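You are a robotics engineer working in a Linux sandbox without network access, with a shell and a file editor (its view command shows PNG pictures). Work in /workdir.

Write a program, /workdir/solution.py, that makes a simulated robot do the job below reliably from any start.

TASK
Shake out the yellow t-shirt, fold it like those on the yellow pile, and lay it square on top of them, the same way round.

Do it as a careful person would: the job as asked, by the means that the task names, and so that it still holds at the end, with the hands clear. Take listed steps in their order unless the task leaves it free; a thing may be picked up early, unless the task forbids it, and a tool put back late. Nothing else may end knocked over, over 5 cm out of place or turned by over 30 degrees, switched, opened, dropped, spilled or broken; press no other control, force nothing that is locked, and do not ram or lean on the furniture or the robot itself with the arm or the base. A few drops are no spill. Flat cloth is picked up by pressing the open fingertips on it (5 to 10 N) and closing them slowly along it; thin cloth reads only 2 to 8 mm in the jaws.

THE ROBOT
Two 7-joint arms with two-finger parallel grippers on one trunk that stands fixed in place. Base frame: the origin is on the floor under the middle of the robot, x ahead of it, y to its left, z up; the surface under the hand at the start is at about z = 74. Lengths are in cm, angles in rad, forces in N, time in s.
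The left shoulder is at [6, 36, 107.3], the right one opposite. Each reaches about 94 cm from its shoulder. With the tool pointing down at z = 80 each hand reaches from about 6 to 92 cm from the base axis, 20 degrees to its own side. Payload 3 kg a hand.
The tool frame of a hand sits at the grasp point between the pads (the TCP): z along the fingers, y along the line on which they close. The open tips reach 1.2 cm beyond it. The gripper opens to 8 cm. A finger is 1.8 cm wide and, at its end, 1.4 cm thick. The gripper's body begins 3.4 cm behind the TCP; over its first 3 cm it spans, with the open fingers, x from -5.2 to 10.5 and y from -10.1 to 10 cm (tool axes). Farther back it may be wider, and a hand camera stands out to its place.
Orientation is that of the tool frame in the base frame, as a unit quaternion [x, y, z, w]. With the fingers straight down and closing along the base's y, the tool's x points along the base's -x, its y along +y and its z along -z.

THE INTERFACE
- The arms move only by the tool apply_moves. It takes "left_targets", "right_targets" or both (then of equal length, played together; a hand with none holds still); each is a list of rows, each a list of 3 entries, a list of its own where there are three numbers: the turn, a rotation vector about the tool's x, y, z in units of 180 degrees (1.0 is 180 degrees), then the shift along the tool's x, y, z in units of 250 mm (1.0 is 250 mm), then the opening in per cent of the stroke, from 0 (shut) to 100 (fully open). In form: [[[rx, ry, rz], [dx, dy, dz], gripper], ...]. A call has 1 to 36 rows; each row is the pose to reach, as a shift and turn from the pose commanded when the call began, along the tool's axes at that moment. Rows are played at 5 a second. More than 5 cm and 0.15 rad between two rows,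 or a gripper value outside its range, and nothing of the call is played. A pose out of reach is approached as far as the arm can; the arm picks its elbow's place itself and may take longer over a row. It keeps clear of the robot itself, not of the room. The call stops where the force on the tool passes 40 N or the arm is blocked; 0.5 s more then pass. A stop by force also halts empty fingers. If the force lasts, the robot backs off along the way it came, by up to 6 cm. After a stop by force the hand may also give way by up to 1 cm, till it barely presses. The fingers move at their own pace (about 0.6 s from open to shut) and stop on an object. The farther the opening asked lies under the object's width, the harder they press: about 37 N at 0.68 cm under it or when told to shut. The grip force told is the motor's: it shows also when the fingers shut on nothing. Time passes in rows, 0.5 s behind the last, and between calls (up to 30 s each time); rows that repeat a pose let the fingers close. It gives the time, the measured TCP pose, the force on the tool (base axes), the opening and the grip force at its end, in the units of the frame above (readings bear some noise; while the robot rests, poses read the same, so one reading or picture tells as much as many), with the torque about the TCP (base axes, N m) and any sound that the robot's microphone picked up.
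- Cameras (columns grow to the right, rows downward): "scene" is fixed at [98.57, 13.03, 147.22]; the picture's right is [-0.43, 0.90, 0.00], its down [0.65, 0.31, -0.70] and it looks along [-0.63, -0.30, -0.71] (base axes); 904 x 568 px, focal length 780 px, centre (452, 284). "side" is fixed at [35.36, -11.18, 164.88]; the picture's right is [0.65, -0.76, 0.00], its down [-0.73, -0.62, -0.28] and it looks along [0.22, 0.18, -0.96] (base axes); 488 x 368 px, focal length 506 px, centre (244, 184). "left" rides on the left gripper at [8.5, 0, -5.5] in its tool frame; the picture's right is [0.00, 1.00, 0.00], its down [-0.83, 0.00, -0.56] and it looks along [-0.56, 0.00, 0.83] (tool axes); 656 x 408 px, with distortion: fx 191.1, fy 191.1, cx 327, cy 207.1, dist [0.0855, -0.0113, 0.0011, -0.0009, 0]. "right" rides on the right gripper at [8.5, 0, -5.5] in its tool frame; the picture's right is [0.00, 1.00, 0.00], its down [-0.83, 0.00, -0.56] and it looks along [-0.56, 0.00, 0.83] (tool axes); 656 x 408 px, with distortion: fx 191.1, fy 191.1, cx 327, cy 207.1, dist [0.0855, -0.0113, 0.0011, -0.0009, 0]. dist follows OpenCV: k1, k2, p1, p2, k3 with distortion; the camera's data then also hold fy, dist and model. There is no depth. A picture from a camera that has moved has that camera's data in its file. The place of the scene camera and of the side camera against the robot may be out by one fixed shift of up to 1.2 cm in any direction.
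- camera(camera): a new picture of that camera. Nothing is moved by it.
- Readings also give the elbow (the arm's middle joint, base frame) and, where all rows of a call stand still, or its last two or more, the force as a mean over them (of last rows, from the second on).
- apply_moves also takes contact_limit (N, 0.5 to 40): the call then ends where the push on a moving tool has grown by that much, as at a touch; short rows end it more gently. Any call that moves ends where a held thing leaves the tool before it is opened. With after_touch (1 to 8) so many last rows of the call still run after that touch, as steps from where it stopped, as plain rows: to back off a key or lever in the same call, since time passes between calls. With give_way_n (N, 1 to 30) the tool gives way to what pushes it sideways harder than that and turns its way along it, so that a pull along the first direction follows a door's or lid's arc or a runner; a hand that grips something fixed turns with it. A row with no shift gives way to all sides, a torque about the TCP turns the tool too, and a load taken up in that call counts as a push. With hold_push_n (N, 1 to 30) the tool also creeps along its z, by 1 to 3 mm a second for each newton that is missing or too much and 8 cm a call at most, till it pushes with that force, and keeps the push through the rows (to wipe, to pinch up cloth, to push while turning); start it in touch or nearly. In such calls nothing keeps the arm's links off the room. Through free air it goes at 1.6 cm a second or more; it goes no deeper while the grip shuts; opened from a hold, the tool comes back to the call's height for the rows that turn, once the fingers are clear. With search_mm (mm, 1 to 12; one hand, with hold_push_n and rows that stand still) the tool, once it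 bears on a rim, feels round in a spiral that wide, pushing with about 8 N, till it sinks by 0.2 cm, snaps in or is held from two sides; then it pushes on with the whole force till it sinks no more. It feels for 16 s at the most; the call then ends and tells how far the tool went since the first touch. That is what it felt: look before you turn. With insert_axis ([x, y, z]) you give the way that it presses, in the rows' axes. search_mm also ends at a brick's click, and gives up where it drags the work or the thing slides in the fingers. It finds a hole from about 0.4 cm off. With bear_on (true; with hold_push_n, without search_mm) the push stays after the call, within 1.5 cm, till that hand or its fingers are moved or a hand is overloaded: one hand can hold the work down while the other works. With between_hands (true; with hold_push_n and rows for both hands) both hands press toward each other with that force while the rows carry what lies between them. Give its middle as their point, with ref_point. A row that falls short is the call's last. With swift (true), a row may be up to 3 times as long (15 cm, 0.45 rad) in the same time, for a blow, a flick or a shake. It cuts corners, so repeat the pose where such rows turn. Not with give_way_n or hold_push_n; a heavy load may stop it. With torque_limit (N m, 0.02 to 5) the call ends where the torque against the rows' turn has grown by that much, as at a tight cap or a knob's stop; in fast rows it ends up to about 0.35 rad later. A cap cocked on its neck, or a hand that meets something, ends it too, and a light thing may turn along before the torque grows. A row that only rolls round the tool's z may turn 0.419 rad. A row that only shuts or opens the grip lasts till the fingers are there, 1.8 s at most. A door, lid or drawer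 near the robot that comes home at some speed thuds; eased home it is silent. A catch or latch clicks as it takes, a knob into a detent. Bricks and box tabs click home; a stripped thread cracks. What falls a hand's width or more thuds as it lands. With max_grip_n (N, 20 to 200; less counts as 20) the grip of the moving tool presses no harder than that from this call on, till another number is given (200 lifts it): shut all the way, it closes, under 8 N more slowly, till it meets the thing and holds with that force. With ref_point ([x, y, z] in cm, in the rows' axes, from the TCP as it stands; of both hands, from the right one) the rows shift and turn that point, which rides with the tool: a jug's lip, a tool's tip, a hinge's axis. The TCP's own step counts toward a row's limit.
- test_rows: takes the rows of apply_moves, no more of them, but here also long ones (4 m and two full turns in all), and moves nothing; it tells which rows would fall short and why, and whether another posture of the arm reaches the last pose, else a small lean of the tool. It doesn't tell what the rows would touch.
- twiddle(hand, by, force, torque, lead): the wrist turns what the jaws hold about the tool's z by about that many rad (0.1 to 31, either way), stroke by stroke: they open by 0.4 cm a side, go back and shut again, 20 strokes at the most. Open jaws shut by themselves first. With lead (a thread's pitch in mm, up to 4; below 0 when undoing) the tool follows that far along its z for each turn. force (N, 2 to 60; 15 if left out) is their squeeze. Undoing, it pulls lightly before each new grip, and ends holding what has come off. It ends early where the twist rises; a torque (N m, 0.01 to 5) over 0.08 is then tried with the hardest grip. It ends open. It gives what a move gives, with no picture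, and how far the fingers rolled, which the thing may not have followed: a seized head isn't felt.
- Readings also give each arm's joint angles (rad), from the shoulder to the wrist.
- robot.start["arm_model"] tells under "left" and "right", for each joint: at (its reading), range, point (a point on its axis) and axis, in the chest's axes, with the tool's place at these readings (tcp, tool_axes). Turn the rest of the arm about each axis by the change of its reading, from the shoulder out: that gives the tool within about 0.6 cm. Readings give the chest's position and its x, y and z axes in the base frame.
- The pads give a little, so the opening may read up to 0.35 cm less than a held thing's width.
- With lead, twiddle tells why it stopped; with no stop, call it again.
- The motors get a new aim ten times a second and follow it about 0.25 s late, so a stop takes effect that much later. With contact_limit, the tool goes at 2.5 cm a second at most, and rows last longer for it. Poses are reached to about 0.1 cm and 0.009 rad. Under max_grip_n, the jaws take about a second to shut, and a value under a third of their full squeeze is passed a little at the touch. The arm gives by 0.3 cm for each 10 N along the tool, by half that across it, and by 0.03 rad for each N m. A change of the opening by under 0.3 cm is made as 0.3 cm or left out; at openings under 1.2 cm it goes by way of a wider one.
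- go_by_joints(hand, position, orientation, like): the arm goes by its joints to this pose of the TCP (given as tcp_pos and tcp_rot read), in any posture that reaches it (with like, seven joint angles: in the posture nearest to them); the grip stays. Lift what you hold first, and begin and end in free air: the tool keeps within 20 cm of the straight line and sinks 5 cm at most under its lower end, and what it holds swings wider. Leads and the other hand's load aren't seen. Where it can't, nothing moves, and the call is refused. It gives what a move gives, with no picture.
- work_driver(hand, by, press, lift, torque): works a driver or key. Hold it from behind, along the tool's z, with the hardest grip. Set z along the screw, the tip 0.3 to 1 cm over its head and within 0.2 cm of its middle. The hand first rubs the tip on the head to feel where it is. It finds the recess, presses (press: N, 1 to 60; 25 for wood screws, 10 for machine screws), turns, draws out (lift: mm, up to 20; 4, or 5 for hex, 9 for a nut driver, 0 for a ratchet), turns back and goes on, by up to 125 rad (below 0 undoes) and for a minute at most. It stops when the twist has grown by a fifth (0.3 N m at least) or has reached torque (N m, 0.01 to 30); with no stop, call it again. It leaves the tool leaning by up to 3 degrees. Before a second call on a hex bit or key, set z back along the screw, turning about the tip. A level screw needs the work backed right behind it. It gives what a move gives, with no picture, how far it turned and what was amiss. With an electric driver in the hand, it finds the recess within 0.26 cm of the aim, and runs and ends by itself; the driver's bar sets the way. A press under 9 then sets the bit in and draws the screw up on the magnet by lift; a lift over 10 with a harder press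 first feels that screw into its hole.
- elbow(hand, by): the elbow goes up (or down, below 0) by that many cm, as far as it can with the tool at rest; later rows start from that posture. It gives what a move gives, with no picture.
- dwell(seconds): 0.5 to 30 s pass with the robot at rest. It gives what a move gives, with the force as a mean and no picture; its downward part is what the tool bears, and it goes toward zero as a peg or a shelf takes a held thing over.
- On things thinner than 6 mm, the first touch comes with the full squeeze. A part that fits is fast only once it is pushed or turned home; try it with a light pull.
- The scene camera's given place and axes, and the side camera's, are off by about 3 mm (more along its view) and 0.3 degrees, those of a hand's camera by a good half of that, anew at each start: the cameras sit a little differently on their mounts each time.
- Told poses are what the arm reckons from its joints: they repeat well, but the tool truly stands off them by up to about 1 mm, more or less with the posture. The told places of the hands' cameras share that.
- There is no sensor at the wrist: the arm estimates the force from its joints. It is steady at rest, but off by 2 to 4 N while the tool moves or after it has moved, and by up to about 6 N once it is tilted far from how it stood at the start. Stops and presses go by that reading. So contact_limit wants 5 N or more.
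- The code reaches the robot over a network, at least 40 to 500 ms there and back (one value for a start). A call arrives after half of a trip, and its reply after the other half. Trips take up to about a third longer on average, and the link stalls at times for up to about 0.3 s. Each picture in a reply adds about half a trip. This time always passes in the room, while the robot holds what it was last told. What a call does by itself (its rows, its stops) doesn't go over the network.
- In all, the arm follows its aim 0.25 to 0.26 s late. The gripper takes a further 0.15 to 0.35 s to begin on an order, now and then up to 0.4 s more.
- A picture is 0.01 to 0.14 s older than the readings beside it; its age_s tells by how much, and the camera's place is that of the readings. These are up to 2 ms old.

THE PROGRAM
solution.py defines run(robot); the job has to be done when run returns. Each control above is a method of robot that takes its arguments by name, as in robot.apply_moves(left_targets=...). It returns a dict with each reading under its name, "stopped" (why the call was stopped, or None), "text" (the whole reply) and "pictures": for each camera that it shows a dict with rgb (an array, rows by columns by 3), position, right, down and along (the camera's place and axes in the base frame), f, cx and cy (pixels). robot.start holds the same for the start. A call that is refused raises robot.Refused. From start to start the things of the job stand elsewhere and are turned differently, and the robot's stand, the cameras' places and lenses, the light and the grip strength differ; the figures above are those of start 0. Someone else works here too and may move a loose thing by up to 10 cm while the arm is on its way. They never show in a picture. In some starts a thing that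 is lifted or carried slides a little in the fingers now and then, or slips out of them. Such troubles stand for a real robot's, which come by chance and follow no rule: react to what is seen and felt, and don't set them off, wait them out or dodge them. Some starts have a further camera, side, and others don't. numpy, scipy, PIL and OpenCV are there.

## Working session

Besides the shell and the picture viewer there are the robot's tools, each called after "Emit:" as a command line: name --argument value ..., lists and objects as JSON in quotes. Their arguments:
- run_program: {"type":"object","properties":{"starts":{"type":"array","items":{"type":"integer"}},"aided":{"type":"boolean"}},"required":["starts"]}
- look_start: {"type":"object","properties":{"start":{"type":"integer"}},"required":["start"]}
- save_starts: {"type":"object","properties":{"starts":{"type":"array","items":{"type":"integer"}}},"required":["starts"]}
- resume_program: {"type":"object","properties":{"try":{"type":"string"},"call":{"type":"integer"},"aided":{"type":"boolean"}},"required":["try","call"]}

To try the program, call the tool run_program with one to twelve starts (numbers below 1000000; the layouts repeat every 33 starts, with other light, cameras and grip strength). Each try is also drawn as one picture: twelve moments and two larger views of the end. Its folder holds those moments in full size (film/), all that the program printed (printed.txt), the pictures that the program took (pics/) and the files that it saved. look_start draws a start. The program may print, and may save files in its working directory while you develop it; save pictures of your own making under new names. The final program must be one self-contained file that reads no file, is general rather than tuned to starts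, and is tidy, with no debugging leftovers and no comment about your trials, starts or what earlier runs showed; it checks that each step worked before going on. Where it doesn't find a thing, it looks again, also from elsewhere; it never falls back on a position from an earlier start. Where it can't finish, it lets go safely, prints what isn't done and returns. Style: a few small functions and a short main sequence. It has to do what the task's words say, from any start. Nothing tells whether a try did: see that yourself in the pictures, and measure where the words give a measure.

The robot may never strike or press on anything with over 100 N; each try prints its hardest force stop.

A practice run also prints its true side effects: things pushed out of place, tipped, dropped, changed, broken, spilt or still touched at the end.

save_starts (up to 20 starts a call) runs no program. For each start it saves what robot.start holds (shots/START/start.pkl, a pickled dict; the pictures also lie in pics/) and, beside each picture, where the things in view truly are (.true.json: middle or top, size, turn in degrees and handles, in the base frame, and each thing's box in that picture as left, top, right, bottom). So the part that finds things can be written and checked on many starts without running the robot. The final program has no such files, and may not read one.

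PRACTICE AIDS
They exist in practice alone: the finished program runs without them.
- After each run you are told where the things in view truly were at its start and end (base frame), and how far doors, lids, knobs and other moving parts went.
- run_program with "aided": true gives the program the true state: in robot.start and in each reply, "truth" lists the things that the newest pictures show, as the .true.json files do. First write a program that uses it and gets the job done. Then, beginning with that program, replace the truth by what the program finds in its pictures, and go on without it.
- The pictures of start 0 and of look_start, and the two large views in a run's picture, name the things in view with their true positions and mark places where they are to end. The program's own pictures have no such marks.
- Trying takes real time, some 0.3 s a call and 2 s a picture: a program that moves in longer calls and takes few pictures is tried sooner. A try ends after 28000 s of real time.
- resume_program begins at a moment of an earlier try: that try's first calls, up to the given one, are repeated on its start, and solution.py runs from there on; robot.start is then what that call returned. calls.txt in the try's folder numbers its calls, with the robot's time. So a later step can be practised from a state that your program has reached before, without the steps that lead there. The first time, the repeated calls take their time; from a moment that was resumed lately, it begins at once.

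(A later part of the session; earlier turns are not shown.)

```bash
cd /workdir; grep -h -B3 -A2 "STOP" runs/035_*/log.txt | cut -c1-330 | head -80; grep -l STOP runs/03[12]_*/log.txt runs/025*/log.txt
```

```text
[86] t=198.6 w=1415 n=2 g70 r:[60.8, -57.5, 75.9] y-1.57 L-0.00,0.35 F[-1.1, 0.0, 0.2] o8.01 q[-0.4, -0.0, 0.5, 0.7] 
[87] t=201.6 w=1419 n=5 g68 contact_limit r:[60.8, -52.2, 76.6] y-1.57 L-0.00,0.35 F[-0.1, -4.1, 5.0] o8.01 q[-0.3, -0.0, 0.5, 0.8] 
[88] t=202.6 w=1420 n=2 g68 r:[60.7, -53.5, 75.8] y-1.57 L-0.00,0.35 F[-0.4, -0.9, 0.1] o8.01 q[-0.4, -0.0, 0.5, 0.8] 
[89] t=205.3 w=1424 n=5 g66 contact_limit r:[60.7, -49.2, 76.3] y-1.58 L0.00,0.35 F[0.3, 0.1, -0.8] o8.01 q[-0.3, 0.0, 0.5, 0.8] STOP stopped in row 4 (right hand): the force on the tool changed by as much as was asked; the 
[90] t=206.3 w=1425 n=2 g67 r:[60.7, -50.8, 75.9] y-1.58 L0.00,0.35 F[-0.2, -1.1, 1.6] o8.01 q[-0.3, 0.0, 0.5, 0.8] 
[91] t=209.2 w=1428 n=5 g65 contact_limit r:[60.9, -46.1, 76.3] y-1.58 L0.00,0.35 F[-0.3, 0.1, -0.1] o8.01 q[-0.3, 0.0, 0.6, 0.9] MISS 1.7 STOP stopped in row 4 (right hand): the force on the tool changed by as much as was asked; the 
[92] t=210.2 w=1430 n=2 g66 r:[60.9, -47.6, 76.0] y-1.58 L0.00,0.35 F[-0.4, 0.1, 0.8] o8.01 q[-0.3, 0.0, 0.6, 0.8] 
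[93] t=211.7 w=1431 n=4 g62 r:[60.9, -50.1, 90.0] y-1.58 L0.00,0.35 F[0.0, -0.7, 1.0] o8.01 q[-0.3, -0.1, 0.4, 0.9] 
--
tail [45.5, 23.6] [-0.4, -0.9] length 52.9
[99] t=243.4 w=1799 n=3 g18 swift r:[45.5, 23.5, 83.8] y1.20 L0.00,0.00 F[-1.9, -0.8, 1.1] o4.41 q[0.5, 0.6, -0.6, 0.1] 
[100] t=244.8 w=1809 n=3 g18 r:[45.6, 23.5, 75.6] y1.20 L0.00,0.00 F[-1.0, 0.2, 1.1] o4.41 q[0.6, 0.6, -0.7, 0.1] 
[101] t=248.3 w=1837 n=11 g19 hold_push_n r:[45.6, 23.6, 75.6] y1.19 L0.00,-0.00 F[-0.2, -0.4, 2.7] o0.99 q[0.6, 0.6, -0.7, 0.1] STOP stopped in row 10 (right hand): the held thing left the tool; the commanded pose is now th
[102] t=249.6 w=1848 n=1 g19 r:[45.6, 23.6, 75.6] y1.19 L0.00,-0.00 F[-0.9, 0.0, 2.3] o0.57 q[0.6, 0.6, -0.7, 0.1] 
[103] t=256.3 w=1908 n=30 g17 l:[39.1, 48.5, 76.6] y0.16 L0.00,0.00 F[0.6, -6.1, 0.3] o0.34 q[0.3, -0.5, 1.1, -1.0] r:[39.2, -3.9, 77.2] y1.35 L0.00,0.00 F[-0.6, 6.4, 2.4] o0.57 q[0.1, 0.6, -0.8, -0.0] 
--
tail [49.4, 24.5] [0.1, -1.0] length 51.9
[250] t=649.8 w=4463 n=4 g16 swift r:[49.1, 24.4, 83.8] y1.64 L0.00,0.00 F[-0.6, 0.1, -1.2] o4.41 q[0.5, 0.7, -0.7, -0.4] 
[251] t=651.0 w=4469 n=3 g17 r:[49.2, 24.4, 75.8] y1.64 L0.00,0.00 F[-1.4, -0.1, 0.7] o4.41 q[0.5, 0.7, -0.8, -0.3] 
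[252] t=654.5 w=4489 n=11 g18 hold_push_n r:[49.2, 24.4, 75.7] y1.64 L-0.00,0.00 F[-1.3, 0.7, 3.1] o0.99 q[0.5, 0.7, -0.8, -0.4] STOP stopped in row 10 (right hand): the held thing left the tool; the commanded pose is now th
[253] t=655.9 w=4495 n=1 g18 r:[49.2, 24.4, 75.7] y1.64 L-0.00,0.00 F[-1.6, 0.4, 4.0] o0.42 q[0.5, 0.7, -0.8, -0.4] 
[254] t=662.5 w=4533 n=29 g16 l:[39.0, 47.9, 77.0] y0.05 L0.00,0.00 F[-1.0, -5.0, -0.1] o0.34 q[-0.3, -0.0, 0.0, -0.3] r:[39.2, -3.4, 77.1] y1.70 L0.00,0.00 F[-0.5, 4.5, -1.4] o0.38 q[-0.1, 0.7, -1.0, -0.2] 
--
[338] t=877.3 w=5622 n=7 g30 swift r:[41.7, -48.0, 111.9] y0.00 L0.00,0.00 F[-0.6, -1.5, 0.4] o8.02 q[-0.6, 0.2, 0.1, -0.5] 
[339] t=879.4 w=5624 n=6 g32 swift l:[37.4, -1.1, 84.0] y-1.77 L0.00,0.00 F[-0.8, 1.6, -0.3] o4.41 q[1.3, -0.4, 0.2, -1.1] 
[340] t=880.6 w=5624 n=3 g33 l:[37.5, -1.0, 75.8] y-1.77 L0.00,0.00 F[-1.5, 0.5, -0.6] o4.41 q[1.2, -0.2, 0.4, -1.2] 
[341] t=883.7 w=5632 n=11 g35 hold_push_n l:[37.6, -1.1, 75.2] y-1.76 L-0.00,0.00 F[-1.6, 1.3, 0.2] o0.72 q[1.2, -0.2, 0.4, -1.2] STOP stopped in row 10 (left hand): the force on the tool passed its limit at 40 N (the reading
[342] t=884.7 w=5636 n=1 g35 l:[37.6, -1.1, 75.2] y-1.76 L-0.00,0.00 F[-1.4, 1.1, -0.3] o0.38 q[1.2, -0.2, 0.4, -1.2] 
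[343] t=888.8 w=5658 n=17 g30 r:[41.8, -47.9, 112.0] y0.00 L0.00,0.00 F[0.0, -1.0, -1.2] o8.02 q[-0.6, 0.3, 0.1, -0.5] l:[50.8, 10.4, 136.0] y0.00 L0.00,0.00 F[-1.9, 0.7, 0.2] o0.38 q[1.0, -0.5, -0.0, 0.5] 
--
tail [42.6, 21.4] [-0.5, -0.8] length 54.9
[441] t=1139.2 w=6766 n=3 g20 swift r:[42.6, 21.4, 83.9] y0.99 L0.00,0.00 F[0.0, -0.6, -0.5] o4.41 q[0.5, 0.6, -0.6, 0.3] 
[442] t=1140.5 w=6774 n=3 g21 r:[42.5, 21.4, 75.8] y0.99 L0.00,0.00 F[-1.1, -0.9, 2.1] o4.41 q[0.6, 0.5, -0.6, 0.4] 
[443] t=1144.3 w=6803 n=11 g22 hold_push_n r:[42.5, 21.5, 75.7] y0.99 L0.01,-0.00 F[-0.8, -0.5, 3.2] o1.29 q[0.6, 0.5, -0.6, 0.4] STOP stopped in row 10 (right hand): the held thing left the tool; the commanded pose is now th
[444] t=1150.0 w=6842 n=1 g22 r:[42.5, 21.5, 75.8] y0.99 L0.01,-0.00 F[-1.5, -0.6, 3.5] o0.72 q[0.6, 0.5, -0.6, 0.4] 
[445] t=1156.8 w=6903 n=30 g19 l:[39.0, 49.1, 76.9] y0.23 L0.00,0.00 F[-2.1, -3.5, 1.2] o0.3 q[0.1, -0.3, 0.8, -0.7] r:[39.3, -4.6, 77.1] y1.22 L0.00,0.00 F[-1.3, 3.0, -1.2] o0.68 q[0.1, 0.5, -0.8, 0.1] 
--
[495] t=1294.4 w=7571 n=7 g30 swift r:[41.8, -47.8, 111.9] y0.00 L0.00,0.00 F[-1.1, -0.6, -0.7] o7.98 q[-0.6, 0.2, 0.1, -0.4] 
[496] t=1296.8 w=7572 n=6 g30 swift l:[38.1, -3.6, 83.8] y-1.88 L0.00,0.00 F[-0.9, 1.3, -0.2] o4.45 q[0.1, 0.7, -0.5, -0.6] 
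[497] t=1298.1 w=7574 n=3 g31 l:[38.1, -3.6, 75.6] y-1.88 L0.00,0.00 F[-1.2, -0.3, 0.3] o4.45 q[0.3, 0.5, -0.8, -0.4] 
[498] t=1300.5 w=7578 n=11 g33 hold_push_n l:[38.1, -3.5, 75.2] y-1.88 L-0.00,0.00 F[-1.2, 2.6, 7.5] o2.66 q[0.3, 0.5, -0.8, -0.4] STOP stopped in row 8 (left hand): the force on the tool passed its limit at 40 N (the readings
[499] t=1306.2 w=7597 n=1 g33 l:[38.1, -3.6, 75.2] y-1.88 L-0.00,0.00 F[-0.8, -0.3, 0.8] o0.38 q[0.3, 0.5, -0.8, -0.4] 
[500] t=1311.4 w=7619 n=18 g28 r:[41.7, -47.9, 111.9] y0.00 L0.00,0.00 F[0.4, -1.1, 0.0] o7.98 q[-0.6, 0.2, 0.1, -0.4] l:[51.0, 10.2, 136.0] y0.00 L0.00,0.00 F[-0.1, 1.5, -0.1] o0.38 q[-0.4, 0.9, 0.0, 0.5] 
--
tail [43.1, 30.0] [-0.0, -1.0] length 52.7
[466] t=1183.1 w=6954 n=4 g16 swift r:[43.2, 30.0, 84.0] y1.53 L0.00,0.00 F[1.2, -1.1, 0.8] o4.45 q[0.6, 0.7, -0.7, -0.2] 
[467] t=1184.3 w=6962 n=3 g18 r:[43.1, 29.9, 75.8] y1.53 L0.00,0.00 F[-0.2, -1.3, 1.9] o4.45 q[0.7, 0.6, -0.7, -0.2] 
[468] t=1188.1 w=6987 n=11 g19 hold_push_n r:[43.1, 30.0, 75.6] y1.53 L0.00,-0.00 F[0.9, -1.0, 2.4] o0.91 q[0.7, 0.6, -0.7, -0.2] STOP stopped in row 10 (right hand): the held thing left the tool; the commanded pose is now th
[469] t=1190.0 w=7000 n=1 g19 r:[43.1, 30.1, 75.5] y1.53 L0.00,-0.00 F[2.6, -1.4, 2.6] o0.7 q[0.7, 0.6, -0.7, -0.2] 
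[470] t=1196.7 w=7050 n=30 g15 l:[39.2, 54.1, 76.9] y0.24 L0.00,0.00 F[1.5, -4.7, 0.6] o0.32 q[-0.4, -0.1, 0.2, -0.4] r:[39.0, 1.6, 76.9] y1.77 L0.00,0.00 F[2.3, 3.1, 1.4] o0.67 q[0.1, 0.7, -0.9, -0.3] 
--
[571] t=1458.5 w=8226 n=4 g18 swift r:[44.3, 32.1, 83.8] y1.17 L0.06,0.14 F[1.2, -0.3, 2.0] o4.35 q[0.6, 0.8, -0.9, 0.2] 
[572] t=1459.7 w=8236 n=3 g19 r:[44.5, 32.2, 75.7] y1.17 L0.06,0.14 F[1.5, -1.2, 3.2] o4.35 q[0.6, 0.7, -0.9, 0.2] 
[573] t=1468.8 w=8309 n=11 g20 hold_push_n r:[44.5, 32.2, 75.6] y1.17 L0.07,0.14 F[2.0, -1.2, 7.9] o0.8 q[0.6, 0.7, -0.9, 0.2] 
[574] t=1473.3 w=8343 n=31 g17 l:[80.1, 53.2, 108.8] y0.21 L0.01,0.00 F[-0.1, -0.4, 0.8] o0.38 q[0.1, -0.8, 0.6, -0.2] MISS 52.0 r:[80.1, 2.5, 108.7] y1.38 L0.31,0.16 F[1.6, 0.0, 1.2] o0.0 q[0.1, 0.8, -0.7, -0.7] MISS 51.9 STOP stopped in row 18 (right hand): the held thing left the tool; the commanded pose is now th
SETBACK stopped in row 18 (right hand): the held thing left the tool; the commanded pose is now the measured one
[575] t=1474.3 w=8349 n=2 g35 r:[80.1, 2.5, 111.7] y1.38 L0.35,0.18 F[0.5, -0.4, 3.1] o3.6 q[0.1, 0.8, -0.7, -0.7] 
--
pile [45.7, -43.4] -3.112 [20.4, 22.7] 0.94
[62] t=135.5 w=1060 n=8 g4 swift l:[59.1, 5.7, 83.8] y-3.14 L-0.41,-0.03 F[-0.9, -1.1, 1.8] o6.17 q[0.7, -0.2, 0.4, -2.9] r:[47.5, 5.5, 83.8] y0.01 L0.44,0.05 F[-0.7, 0.4, -0.1] o5.88 q[0.1, 0.7, -1.4, 1.9] 
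[63] t=137.4 w=1071 n=3 g2 l:[59.1, 5.7, 76.0] y-3.14 L-0.38,-0.00 F[-1.0, -0.3, 2.1] o5.88 q[0.7, -0.2, 0.4, -2.9] r:[47.4, 5.6, 76.0] y0.01 L0.38,0.00 F[-0.3, -1.5, 0.9] o5.88 q[0.2, 0.6, -1.5, 1.9] 
[64] t=141.9 w=1115 n=11 g3 hold_push_n l:[59.0, 5.6, 76.0] y-3.14 L-0.38,-0.00 F[0.6, -1.4, 4.9] o1.15 q[0.6, -0.2, 0.4, -2.9] r:[47.6, 5.6, 75.9] y0.01 L0.38,0.00 F[0.1, -1.7, 3.4] o1.13 q[0.2, 0.6, -1.5, 1.9] STOP stopped in row 10 (left hand): the held thing left the tool; the commanded pose is now the
[65] t=143.0 w=1128 n=1 g2 l:[59.1, 5.6, 76.0] y-3.14 L-0.38,-0.00 F[0.2, -1.1, 4.1] o0.55 q[0.6, -0.2, 0.4, -2.9] r:[47.6, 5.6, 75.9] y0.01 L0.38,0.00 F[0.4, -0.8, 4.4] o0.55 q[0.2, 0.6, -1.5, 1.9] 
middle pinch 0.55 0.55
--
[128] look right 
[129] t=273.3 w=2006 n=4 g14 swift l:[45.3, 24.2, 84.0] y-0.97 L0.00,0.00 F[-0.2, -1.4, 0.0] o4.36 q[0.8, -0.5, 0.1, -0.8] 
[130] t=274.4 w=2009 n=3 g20 l:[45.4, 24.3, 75.7] y-0.97 L0.00,0.00 F[-0.2, -0.3, 0.0] o4.36 q[0.7, -0.2, 0.6, -1.1] 
[131] t=277.0 w=2021 n=11 g23 hold_push_n l:[45.4, 24.2, 75.3] y-0.97 L-0.01,0.00 F[-0.6, -0.4, -0.9] o2.33 q[0.6, -0.2, 0.6, -1.1] STOP stopped in row 8 (left hand): the force on the tool passed its limit at 40 N (the readings
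[132] t=278.2 w=2029 n=1 g23 l:[45.4, 24.2, 75.3] y-0.97 L-0.01,0.00 F[-0.7, 0.3, -1.2] o0.45 q[0.6, -0.2, 0.6, -1.1] 
[133] t=283.0 w=2061 n=21 g25 r:[42.1, -48.0, 111.8] y0.00 L0.00,0.00 F[0.2, 0.9, -0.7] o7.96 q[-0.4, 0.0, 0.0, -0.3] l:[50.9, 0.5, 136.0] y0.00 L0.00,0.00 F[0.6, -0.6, -0.9] o0.44 q[0.9, -0.2, 0.1, 0.6] 
--
[212] t=491.1 w=3021 n=4 g38 swift r:[42.0, -47.8, 111.9] y0.00 L0.00,0.00 F[1.5, 1.8, -0.6] o7.99 q[-0.1, -0.2, -0.1, -0.2] 
[213] t=492.7 w=3022 n=4 g51 swift l:[52.1, 21.4, 84.0] y-1.67 L0.00,0.00 F[-1.3, 0.6, -1.4] o4.39 q[0.5, -0.1, 0.1, -1.4] 
[214] t=494.1 w=3024 n=3 g51 l:[52.1, 21.3, 75.8] y-1.67 L0.00,0.00 F[1.8, -0.7, -0.7] o4.39 q[0.4, -0.1, 0.2, -1.5] 
[215] t=496.4 w=3034 n=11 g51 hold_push_n l:[52.2, 21.2, 75.2] y-1.67 L-0.00,-0.00 F[1.4, 0.4, -1.1] o3.53 q[0.4, -0.1, 0.2, -1.5] STOP stopped in row 7 (left hand): the force on the tool passed its limit at 40 N (the readings
[216] t=502.2 w=3063 n=1 g51 l:[52.2, 21.2, 75.2] y-1.67 L-0.00,-0.00 F[1.5, 0.5, -1.3] o0.59 q[0.4, -0.1, 0.2, -1.5] 
[217] t=506.6 w=3094 n=18 g23 r:[42.2, -47.9, 111.9] y0.00 L0.00,0.00 F[0.7, -0.5, -0.2] o7.99 q[-0.1, -0.2, -0.1, -0.2] l:[52.5, -9.7, 136.0] y0.00 L0.15,-0.14 F[0.6, -0.5, -0.7] o0.4 q[0.7, 0.1, -0.0, 0.8] 
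--
[341] t=837.6 w=4911 n=6 g64 r:[60.7, -52.1, 75.7] y-1.57 L-0.00,0.35 F[0.7, -0.3, 0.5] o7.95 q[-0.5, 0.2, 0.4, 0.9] 
runs/031_start33/log.txt
runs/031_start36/log.txt
runs/031_start37/log.txt
runs/031_start43/log.txt
runs/031_start50/log.txt
runs/031_start52/log.txt
runs/031_start58/log.txt
runs/032_start53/log.txt
runs/032_start69/log.txt
runs/032_start81/log.txt
runs/032_start83/log.txt
runs/032_start91/log.txt
runs/025_start10/log.txt
runs/025_start12/log.txt
runs/025_start19/log.txt
runs/025_start29/log.txt
runs/025_start3/log.txt
runs/025_start7/log.txt
```

```bash
cd /workdir; for d in runs/025_* runs/031_* runs/032_* runs/035_*; do n=${d##*start}; echo "$d L$((n%33)) $(grep -E '^strip|^stack|^run-up|^SETBACK' $d/log.txt | sed 's/, /,/g' | cut -c1-90 | tr '\n' '|' | cut -c1-420)"; done; grep -ih "hardest" runs/035_*/*.txt | head -20; ls runs/035_start116 | head -30
```

```text
runs/025_start0 L0 strip [52.8,-17.2] 1.57 [20.3,46.6] 0.944 431 [-1.5,13.3]|strip [52.8,-17.4] 1.57 [20.3,46.8] 0.942 419 [-1.5,13.5]|run-up -4.0|stack [-1.7,-1.7] [1.2,1.2] 473 [-0.3,0.3]|
runs/025_start10 L10 SETBACK the shirt does not lie open|strip [54.3,-17.9] 1.58 [19.4,47.5] 0.977 498 [-1.5,14.7]|run-up -4.0|stack [-0.2,-2.0] [2.5,1.0] 519 [0.7,-0.7]|
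runs/025_start12 L12 strip [53.8,-12.1] 1.57 [20.8,47.5] 0.96 444 [-2.2,14.3]|run-up -4.0|stack [-2.3,-1.6] [2.9,1.1] 469 [0.2,-0.3]|SETBACK the shirt does not lie square on the pile|SETBACK the shirt does not lie open|
runs/025_start15 L15 strip [53.6,-15.4] 1.57 [20.1,47.1] 0.972 487 [-1.5,14.2]|strip [53.6,-15.4] 1.57 [20.1,47.1] 0.972 478 [-1.6,14.1]|run-up -4.0|stack [-1.2,-1.1] [1.4,1.4] 488 [0.2,0.4]|
runs/025_start17 L17 strip [66.7,1.5] 1.6 [19.8,47.5] 0.971 446 [-1.3,14.0]|strip [66.6,1.7] 1.6 [19.8,47.3] 0.973 438 [-1.4,13.8]|run-up -4.0|stack [-3.5,-3.8] [3.7,-0.0] 345 [2.2,-1.2]|SETBACK the shirt does not lie square on the pile|SETBACK the shirt is not in view|
runs/025_start19 L19 SETBACK the shirt does not lie open|strip [53.0,-21.9] 1.57 [20.7,46.3] 0.96 449 [-3.7,13.2]|strip [53.0,-22.1] 1.57 [20.8,46.5] 0.954 433 [-3.8,13.3]|run-up -4.0|stack [-3.0,-1.2] [2.0,1.3] 429 [0.2,0.8]|SETBACK the shirt does not lie square on the pile|
runs/025_start24 L24 strip [53.5,-6.0] 1.58 [20.3,47.2] 0.957 510 [-1.1,14.1]|run-up -4.0|stack [-1.8,-1.5] [3.8,1.1] 503 [-0.2,-0.2]|SETBACK the shirt does not lie square on the pile|SETBACK the shirt is not in view|strip [54.6,-6.2] 1.62 [20.2,47.0] 0.96 476 [-1.2,13.5]|run-up -4.0|stack [-2.3,-1.6] [0.7,1.3] 475 [-0.6,-0.2]|
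runs/025_start25 L25 strip [55.6,-15.4] 1.58 [20.0,47.3] 0.959 462 [-0.6,13.8]|SETBACK the pile would not slide|SETBACK the pile would not slide|SETBACK the pile would not slide|SETBACK the pile would not slide|
runs/025_start29 L29 SETBACK the shirt does not lie open|strip [53.8,-16.2] 1.57 [20.3,46.8] 0.959 415 [-3.1,13.6]|strip [53.8,-16.2] 1.57 [20.3,46.8] 0.958 411 [-3.0,13.7]|run-up -2.0|stack [-2.2,-1.7] [3.7,0.7] 465 [0.2,0.1]|SETBACK the shirt does not lie square on the pile|
runs/025_start3 L3 strip [53.7,-21.3] 1.58 [19.2,47.6] 0.971 418 [-1.1,14.1]|SETBACK stopped in row 5 (right hand): the force on the tool passed its limit at 40 N (the|SETBACK the left hand fell short|
runs/025_start4 L4 SETBACK the shirt does not lie open|strip [53.4,-1.6] 1.57 [20.1,46.8] 0.959 436 [-1.3,13.7]|run-up -4.0|stack [-1.1,-1.3] [3.6,0.4] 438 [1.5,-0.6]|SETBACK the shirt does not lie square on the pile|
runs/025_start7 L7 SETBACK the shirt does not lie open|strip [53.3,3.3] 1.57 [19.8,47.6] 0.949 423 [-0.8,14.0]|run-up -4.0|stack [-3.3,-1.1] [3.9,0.9] 398 [0.4,0.7]|SETBACK the shirt does not lie square on the pile|
runs/031_start33 L0 strip [53.6,-17.8] 1.59 [21.0,47.0] 0.963 424 [-2.7,14.3]|strip [53.6,-17.8] 1.58 [21.1,47.1] 0.961 443 [-2.7,14.5]|run-up -3.5|stack [-0.7,-1.2] [1.4,1.3] [22.5,25.3] bulge 1.2 457 [0.5,-0.4]|
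runs/031_start36 L3 strip [53.4,-18.8] 1.58 [19.7,47.4] 0.921 465 [-0.3,14.5]|strip [53.4,-18.8] 1.58 [19.7,47.4] 0.921 464 [-0.3,14.5]|run-up -3.0|stack [0.4,-0.5] [0.3,1.3] [20.4,24.7] bulge 1.0 368 [0.5,0.8]|
runs/031_start37 L4 SETBACK the shirt did not come open|SETBACK the shirt does not lie open|
runs/031_start40 L7 SETBACK the shirt does not lie open|strip [54.1,2.7] 1.58 [19.9,47.3] 0.966 446 [-2.1,13.7]|run-up -4.0|stack [-0.0,-1.5] [1.9,1.2] [22.6,25.6] bulge 1.3 435 [1.1,-0.0]|
runs/031_start43 L10 SETBACK the shirt does not lie open|strip [53.3,-16.9] 1.58 [19.8,46.6] 0.953 435 [-2.9,13.3]|run-up -4.0|stack [-0.5,-0.3] [0.9,1.3] [21.7,24.4] bulge 0.7 461 [0.6,0.5]|
runs/031_start45 L12 strip [53.8,-11.1] 1.57 [19.8,47.3] 0.95 465 [-1.5,14.6]|run-up -4.0|stack [-0.7,-1.2] [0.1,0.9] [21.2,25.0] bulge 1.3 430 [0.2,-0.5]|
runs/031_start48 L15 SETBACK the shirt does not lie open|SETBACK the shirt does not lie open|SETBACK the shirt did not come open|
runs/031_start50 L17 strip [63.6,2.3] 1.58 [19.2,47.0] 0.953 455 [-1.4,14.7]|strip [63.7,2.3] 1.58 [19.4,47.1] 0.946 452 [-1.3,14.7]|run-up -1.5|stack [0.2,-1.1] [-0.2,0.9] [20.1,24.7] bulge 1.2 461 [0.6,-1.0]|
runs/031_start52 L19 strip [53.7,-22.4] 1.58 [19.6,47.3] 0.96 436 [-0.8,14.4]|strip [53.7,-22.4] 1.58 [19.6,47.3] 0.961 437 [-0.9,14.4]|run-up -3.0|stack [-0.4,-1.8] [-0.5,0.7] [20.6,25.4] bulge 1.7 460 [0.3,-1.5]|SETBACK the shirt does not lie square on the pile|strip [54.3,-22.7] 1.59 [19.7,47.3] 0.965 415 [-1.2,13.7]|strip [54.1,-22.7] 1.58 [19.7,47.3] 0.961 422 [-1.3,13.8]|run-up -4.0|stack [-0.9,-1.1] [2.2,0.7] [23.6,24.7] bulge 1.8
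runs/031_start57 L24 strip [53.3,-6.7] 1.57 [19.3,47.3] 0.954 525 [-0.7,14.4]|run-up -4.0|stack [-0.3,-1.1] [1.2,1.1] [21.8,24.8] bulge 1.0 493 [-0.0,-0.1]|
runs/031_start58 L25 SETBACK the shirt is not in view|SETBACK the shirt is not in view|SETBACK the left hand holds nothing|
runs/031_start62 L29 strip [54.4,-15.6] 1.6 [19.9,47.1] 0.97 449 [-1.5,14.5]|strip [54.4,-15.6] 1.59 [20.0,47.0] 0.97 450 [-1.5,14.5]|run-up -3.0|stack [-0.2,-1.4] [0.4,1.2] [21.1,25.4] bulge 0.9 380 [-0.2,-0.4]|
runs/032_start38 L5 strip [53.3,-11.9] 1.57 [19.3,47.5] 0.955 517 [-0.6,14.4]|run-up -4.0|stack [-0.6,-0.9] [1.1,1.6] [21.0,25.0] bulge 0.5 200 [0.3,-0.8]|
runs/032_start46 L13 strip [53.7,-11.8] 1.58 [19.1,47.2] 0.958 498 [-0.5,14.7]|run-up -4.0|stack [-0.8,-0.8] [0.6,1.1] [21.8,24.5] bulge 0.5 481 [0.1,-0.3]|
runs/032_start49 L16 strip [53.2,-2.0] 1.59 [20.0,47.6] 0.954 432 [-1.4,14.6]|run-up -4.0|stack [-0.8,-0.5] [-0.4,1.7] [20.9,24.9] bulge 0.7 420 [0.4,-0.4]|
runs/032_start53 L20 strip [54.1,-23.0] 1.59 [19.6,47.3] 0.959 444 [-0.7,14.0]|strip [54.0,-23.0] 1.59 [19.7,47.3] 0.955 449 [-0.8,14.1]|run-up -3.5|stack [-0.5,-1.3] [1.0,1.2] [22.0,25.4] bulge 0.3 389 [0.6,-0.3]|
runs/032_start59 L26 SETBACK the shirt hangs over the table's edge|strip [53.8,-16.8] 1.6 [19.2,47.5] 0.952 480 [-1.0,15.1]|strip [53.7,-16.8] 1.59 [19.3,47.5] 0.951 487 [-1.1,15.2]|run-up -4.0|stack [-0.1,-0.7] [0.4,1.2] [20.9,24.8] bulge 1.0 483 [0.2,-1.0]|
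runs/032_start60 L27 strip [53.6,-16.1] 1.57 [20.1,47.5] 0.951 415 [-0.7,14.2]|strip [53.6,-16.1] 1.57 [20.1,47.6] 0.95 422 [-0.7,14.3]|run-up -3.5|stack [0.3,-1.4] [1.9,0.8] [22.1,25.0] bulge 0.9 405 [0.9,-0.5]|
runs/032_start69 L3 strip [53.6,-18.4] 1.57 [19.1,47.5] 0.956 440 [-1.1,14.4]|strip [53.8,-18.4] 1.58 [19.1,47.5] 0.959 451 [-1.0,14.4]|run-up -3.5|stack [0.2,-1.5] [0.4,0.7] [20.7,25.1] bulge 0.3 459 [0.6,-1.1]|
runs/032_start70 L4 SETBACK the shirt did not come open|strip [53.5,-1.9] 1.57 [19.3,47.3] 0.954 427 [-1.3,12.9]|run-up -4.0|stack [-1.3,-1.1] [-0.1,1.6] [21.5,25.3] bulge 0.5 431 [0.0,-0.1]|
runs/032_start73 L7 SETBACK the shirt did not come open|strip [55.4,3.0] 1.63 [19.9,47.1] 0.96 423 [-1.8,13.2]|run-up -4.0|stack [-1.2,-1.5] [2.5,0.6] [24.1,24.9] bulge 0.6 410 [0.4,-0.2]|SETBACK the shirt does not lie square on the pile|
runs/032_start81 L15 strip [53.1,-16.4] 1.57 [19.0,47.1] 0.934 410 [-1.2,14.3]|strip [53.1,-16.9] 1.57 [18.6,47.6] 0.953 405 [-1.2,14.8]|SETBACK the sides are not folded neatly|strip [53.5,-15.7] 1.57 [20.8,46.8] 0.963 427 [-3.3,14.0]|SETBACK the sides are not folded neatly|strip [53.5,-16.2] 1.57 [20.8,46.8] 0.949 410 [-1.9,13.4]|strip [53.5,-16.2] 1.57 [20.8,46.8] 0.951 423 [-1.8,13.4]|run-up -2.5|stack [-0.4,-0.5] [1.2,1.3] [22.1,24.9
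runs/032_start83 L17 SETBACK the shirt hangs over the table's edge|SETBACK the shirt is not in view|SETBACK the shirt hangs over the table's edge|SETBACK the shirt's far sleeve does not lie open|
runs/032_start91 L25 strip [54.6,-13.0] 1.59 [19.8,47.1] 0.965 444 [-1.2,13.7]|strip [54.6,-13.1] 1.59 [19.8,47.1] 0.964 446 [-1.2,13.7]|run-up -3.5|stack [-0.4,-1.0] [-0.2,1.2] [20.6,24.9] bulge 0.3 484 [-0.4,-1.2]|
runs/035_start102 L3 strip [54.0,-18.0] 1.57 [20.8,47.1] 0.97 430 [-2.0,13.7]|strip [54.0,-18.1] 1.57 [20.8,47.3] 0.967 439 [-2.0,13.9]|run-up -4.0|stack [-0.7,-1.5] [2.3,1.3] [23.3,25.3] bulge 0.4 390 [1.0,-0.5]|
runs/035_start103 L4 strip [54.8,-2.3] 1.61 [21.3,47.0] 0.955 404 [-2.7,14.6]|SETBACK the sides are not folded neatly|SETBACK the shirt did not come open|strip [53.9,-2.3] 1.58 [20.8,46.5] 0.968 397 [-2.6,13.0]|SETBACK the sides are not folded neatly|strip [54.2,-1.5] 1.58 [20.1,46.8] 0.971 435 [-2.1,13.3]|run-up -4.0|stack [-1.0,-0.8] [1.5,1.1] [22.8,24.5] bulge 0.7 404 [0.5,0.5]|
runs/035_start106 L7 strip [53.8,3.3] 1.57 [20.8,47.0] 0.967 406 [-1.8,13.2]|run-up -4.0|stack [-1.6,-1.0] [2.1,1.2] [24.3,25.0] bulge 1.3 444 [-0.3,-0.2]|SETBACK the shirt does not lie square on the pile|SETBACK the shirt did not come open|SETBACK the shirt did not lie smooth|SETBACK the shirt does not lie open|SETBACK stopped in row 18 (right hand): the held thing left the tool; the commanded pose i|SETBACK the shirt did not come open|
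runs/035_start109 L10 strip [53.5,-18.4] 1.58 [20.3,47.5] 0.949 439 [-1.1,14.6]|run-up -4.0|stack [-2.1,-1.2] [0.0,1.4] [22.4,25.1] bulge 0.5 405 [0.3,-0.5]|
runs/035_start111 L12 strip [53.4,-10.9] 1.57 [21.0,46.8] 0.962 452 [-2.1,13.9]|run-up -4.0|stack [-1.8,-1.2] [1.6,1.1] [23.8,25.0] bulge 0.7 353 [0.6,-0.6]|SETBACK the shirt does not lie square on the pile|strip [53.9,-11.4] 1.58 [19.6,46.8] 0.969 430 [-2.3,13.7]|run-up -4.0|stack [-1.5,-1.3] [-0.2,1.3] [21.7,25.2] bulge 0.7 371 [-0.0,0.5]|
runs/035_start114 L15 strip [54.4,-16.4] 1.57 [21.1,47.3] 0.955 388 [-2.3,13.8]|strip [54.4,-16.4] 1.57 [21.1,47.3] 0.955 401 [-2.3,14.0]|run-up -2.5|stack [-0.3,-1.2] [2.7,0.6] [23.4,24.6] bulge 0.4 431 [1.0,-0.1]|SETBACK the shirt does not lie square on the pile|SETBACK the shirt did not come open|strip [53.9,-16.6] 1.57 [21.5,47.3] 0.955 414 [-1.8,13.4]|strip [53.8,-16.6] 1.57 [21.3,47.3] 0.965 424 [-2.0,13.4]|run-up -3.0|stack [-0.9,-
runs/035_start116 L17 strip [64.3,3.5] 1.59 [21.1,47.1] 0.962 396 [-2.0,13.6]|strip [64.3,3.5] 1.59 [21.1,47.1] 0.961 418 [-2.0,13.8]|run-up -3.0|stack [-1.2,-1.5] [3.0,0.8] [24.6,24.9] bulge 1.2 423 [0.4,-0.4]|SETBACK the shirt does not lie square on the pile|SETBACK the right hand fell short|SETBACK the right hand fell short|SETBACK the right hand fell short|SETBACK the right hand fell short|SETBACK the right hand fell short|SETBACK the
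runs/035_start118 L19 strip [53.6,-22.7] 1.57 [21.0,46.8] 0.97 400 [0.0,13.2]|strip [53.6,-22.7] 1.57 [21.0,46.8] 0.969 399 [0.1,13.2]|run-up -4.0|stack [-1.2,-0.2] [1.5,1.8] [23.1,24.7] bulge 0.6 432 [1.2,0.2]|
runs/035_start122 L23 strip [55.1,-6.8] 1.62 [21.5,46.9] 0.953 386 [-3.3,14.5]|SETBACK the sides are not folded neatly|strip [54.1,-6.1] 1.58 [20.1,46.4] 0.958 406 [-4.5,13.8]|SETBACK the sides are not folded neatly|SETBACK the shirt does not lie open|strip [54.5,-6.1] 1.59 [20.6,46.9] 0.963 457 [-2.5,13.9]|run-up -4.0|stack [-1.1,-1.9] [0.9,0.9] [22.2,25.3] bulge 0.5 402 [0.3,-0.3]|
runs/035_start123 L24 SETBACK the shirt does not lie open|strip [53.3,-6.4] 1.58 [20.9,47.1] 0.963 409 [-3.0,14.0]|SETBACK the sides are not folded neatly|strip [53.4,-6.8] 1.58 [20.2,47.4] 0.959 400 [-1.2,14.3]|run-up -4.0|stack [0.1,-0.5] [1.1,1.3] [21.5,24.5] bulge 0.2 368 [0.9,-0.6]|
runs/035_start124 L25 strip [54.1,-12.6] 1.57 [22.5,47.3] 0.957 400 [-2.8,14.5]|SETBACK the sides are not folded neatly|strip [54.9,-12.3] 1.59 [21.1,46.9] 0.972 408 [-2.1,13.8]|strip [55.0,-12.3] 1.59 [21.1,46.9] 0.97 408 [-2.2,13.8]|run-up -4.0|stack [-1.1,-0.9] [1.6,1.6] [23.2,25.3] bulge 0.8 316 [-0.1,1.3]|
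runs/035_start132 L0 strip [53.7,-18.2] 1.58 [20.5,47.1] 0.945 471 [-0.2,14.2]|strip [53.7,-18.4] 1.58 [20.5,47.3] 0.942 464 [-0.2,14.4]|run-up -4.0|stack [-1.1,-1.1] [1.1,1.2] [22.8,24.8] bulge 0.4 371 [0.4,0.3]|
c002_left.json
c002_left.png
c003_right.json
c003_right.png
c005_right.json
c005_right.png
c007_right.json
c007_right.png
c009_right.json
c009_right.png
c011_left.json
c011_left.png
c012_right.json
c012_right.png
c020_right.json
c020_right.png
c030_right.json
c030_right.png
c037_right.json
c037_right.png
c046_left.json
c046_left.png
c047_right.json
c047_right.png
c056_left.json
c056_left.png
c057_right.json
c057_right.png
c066_left.json
c066_left.png
```

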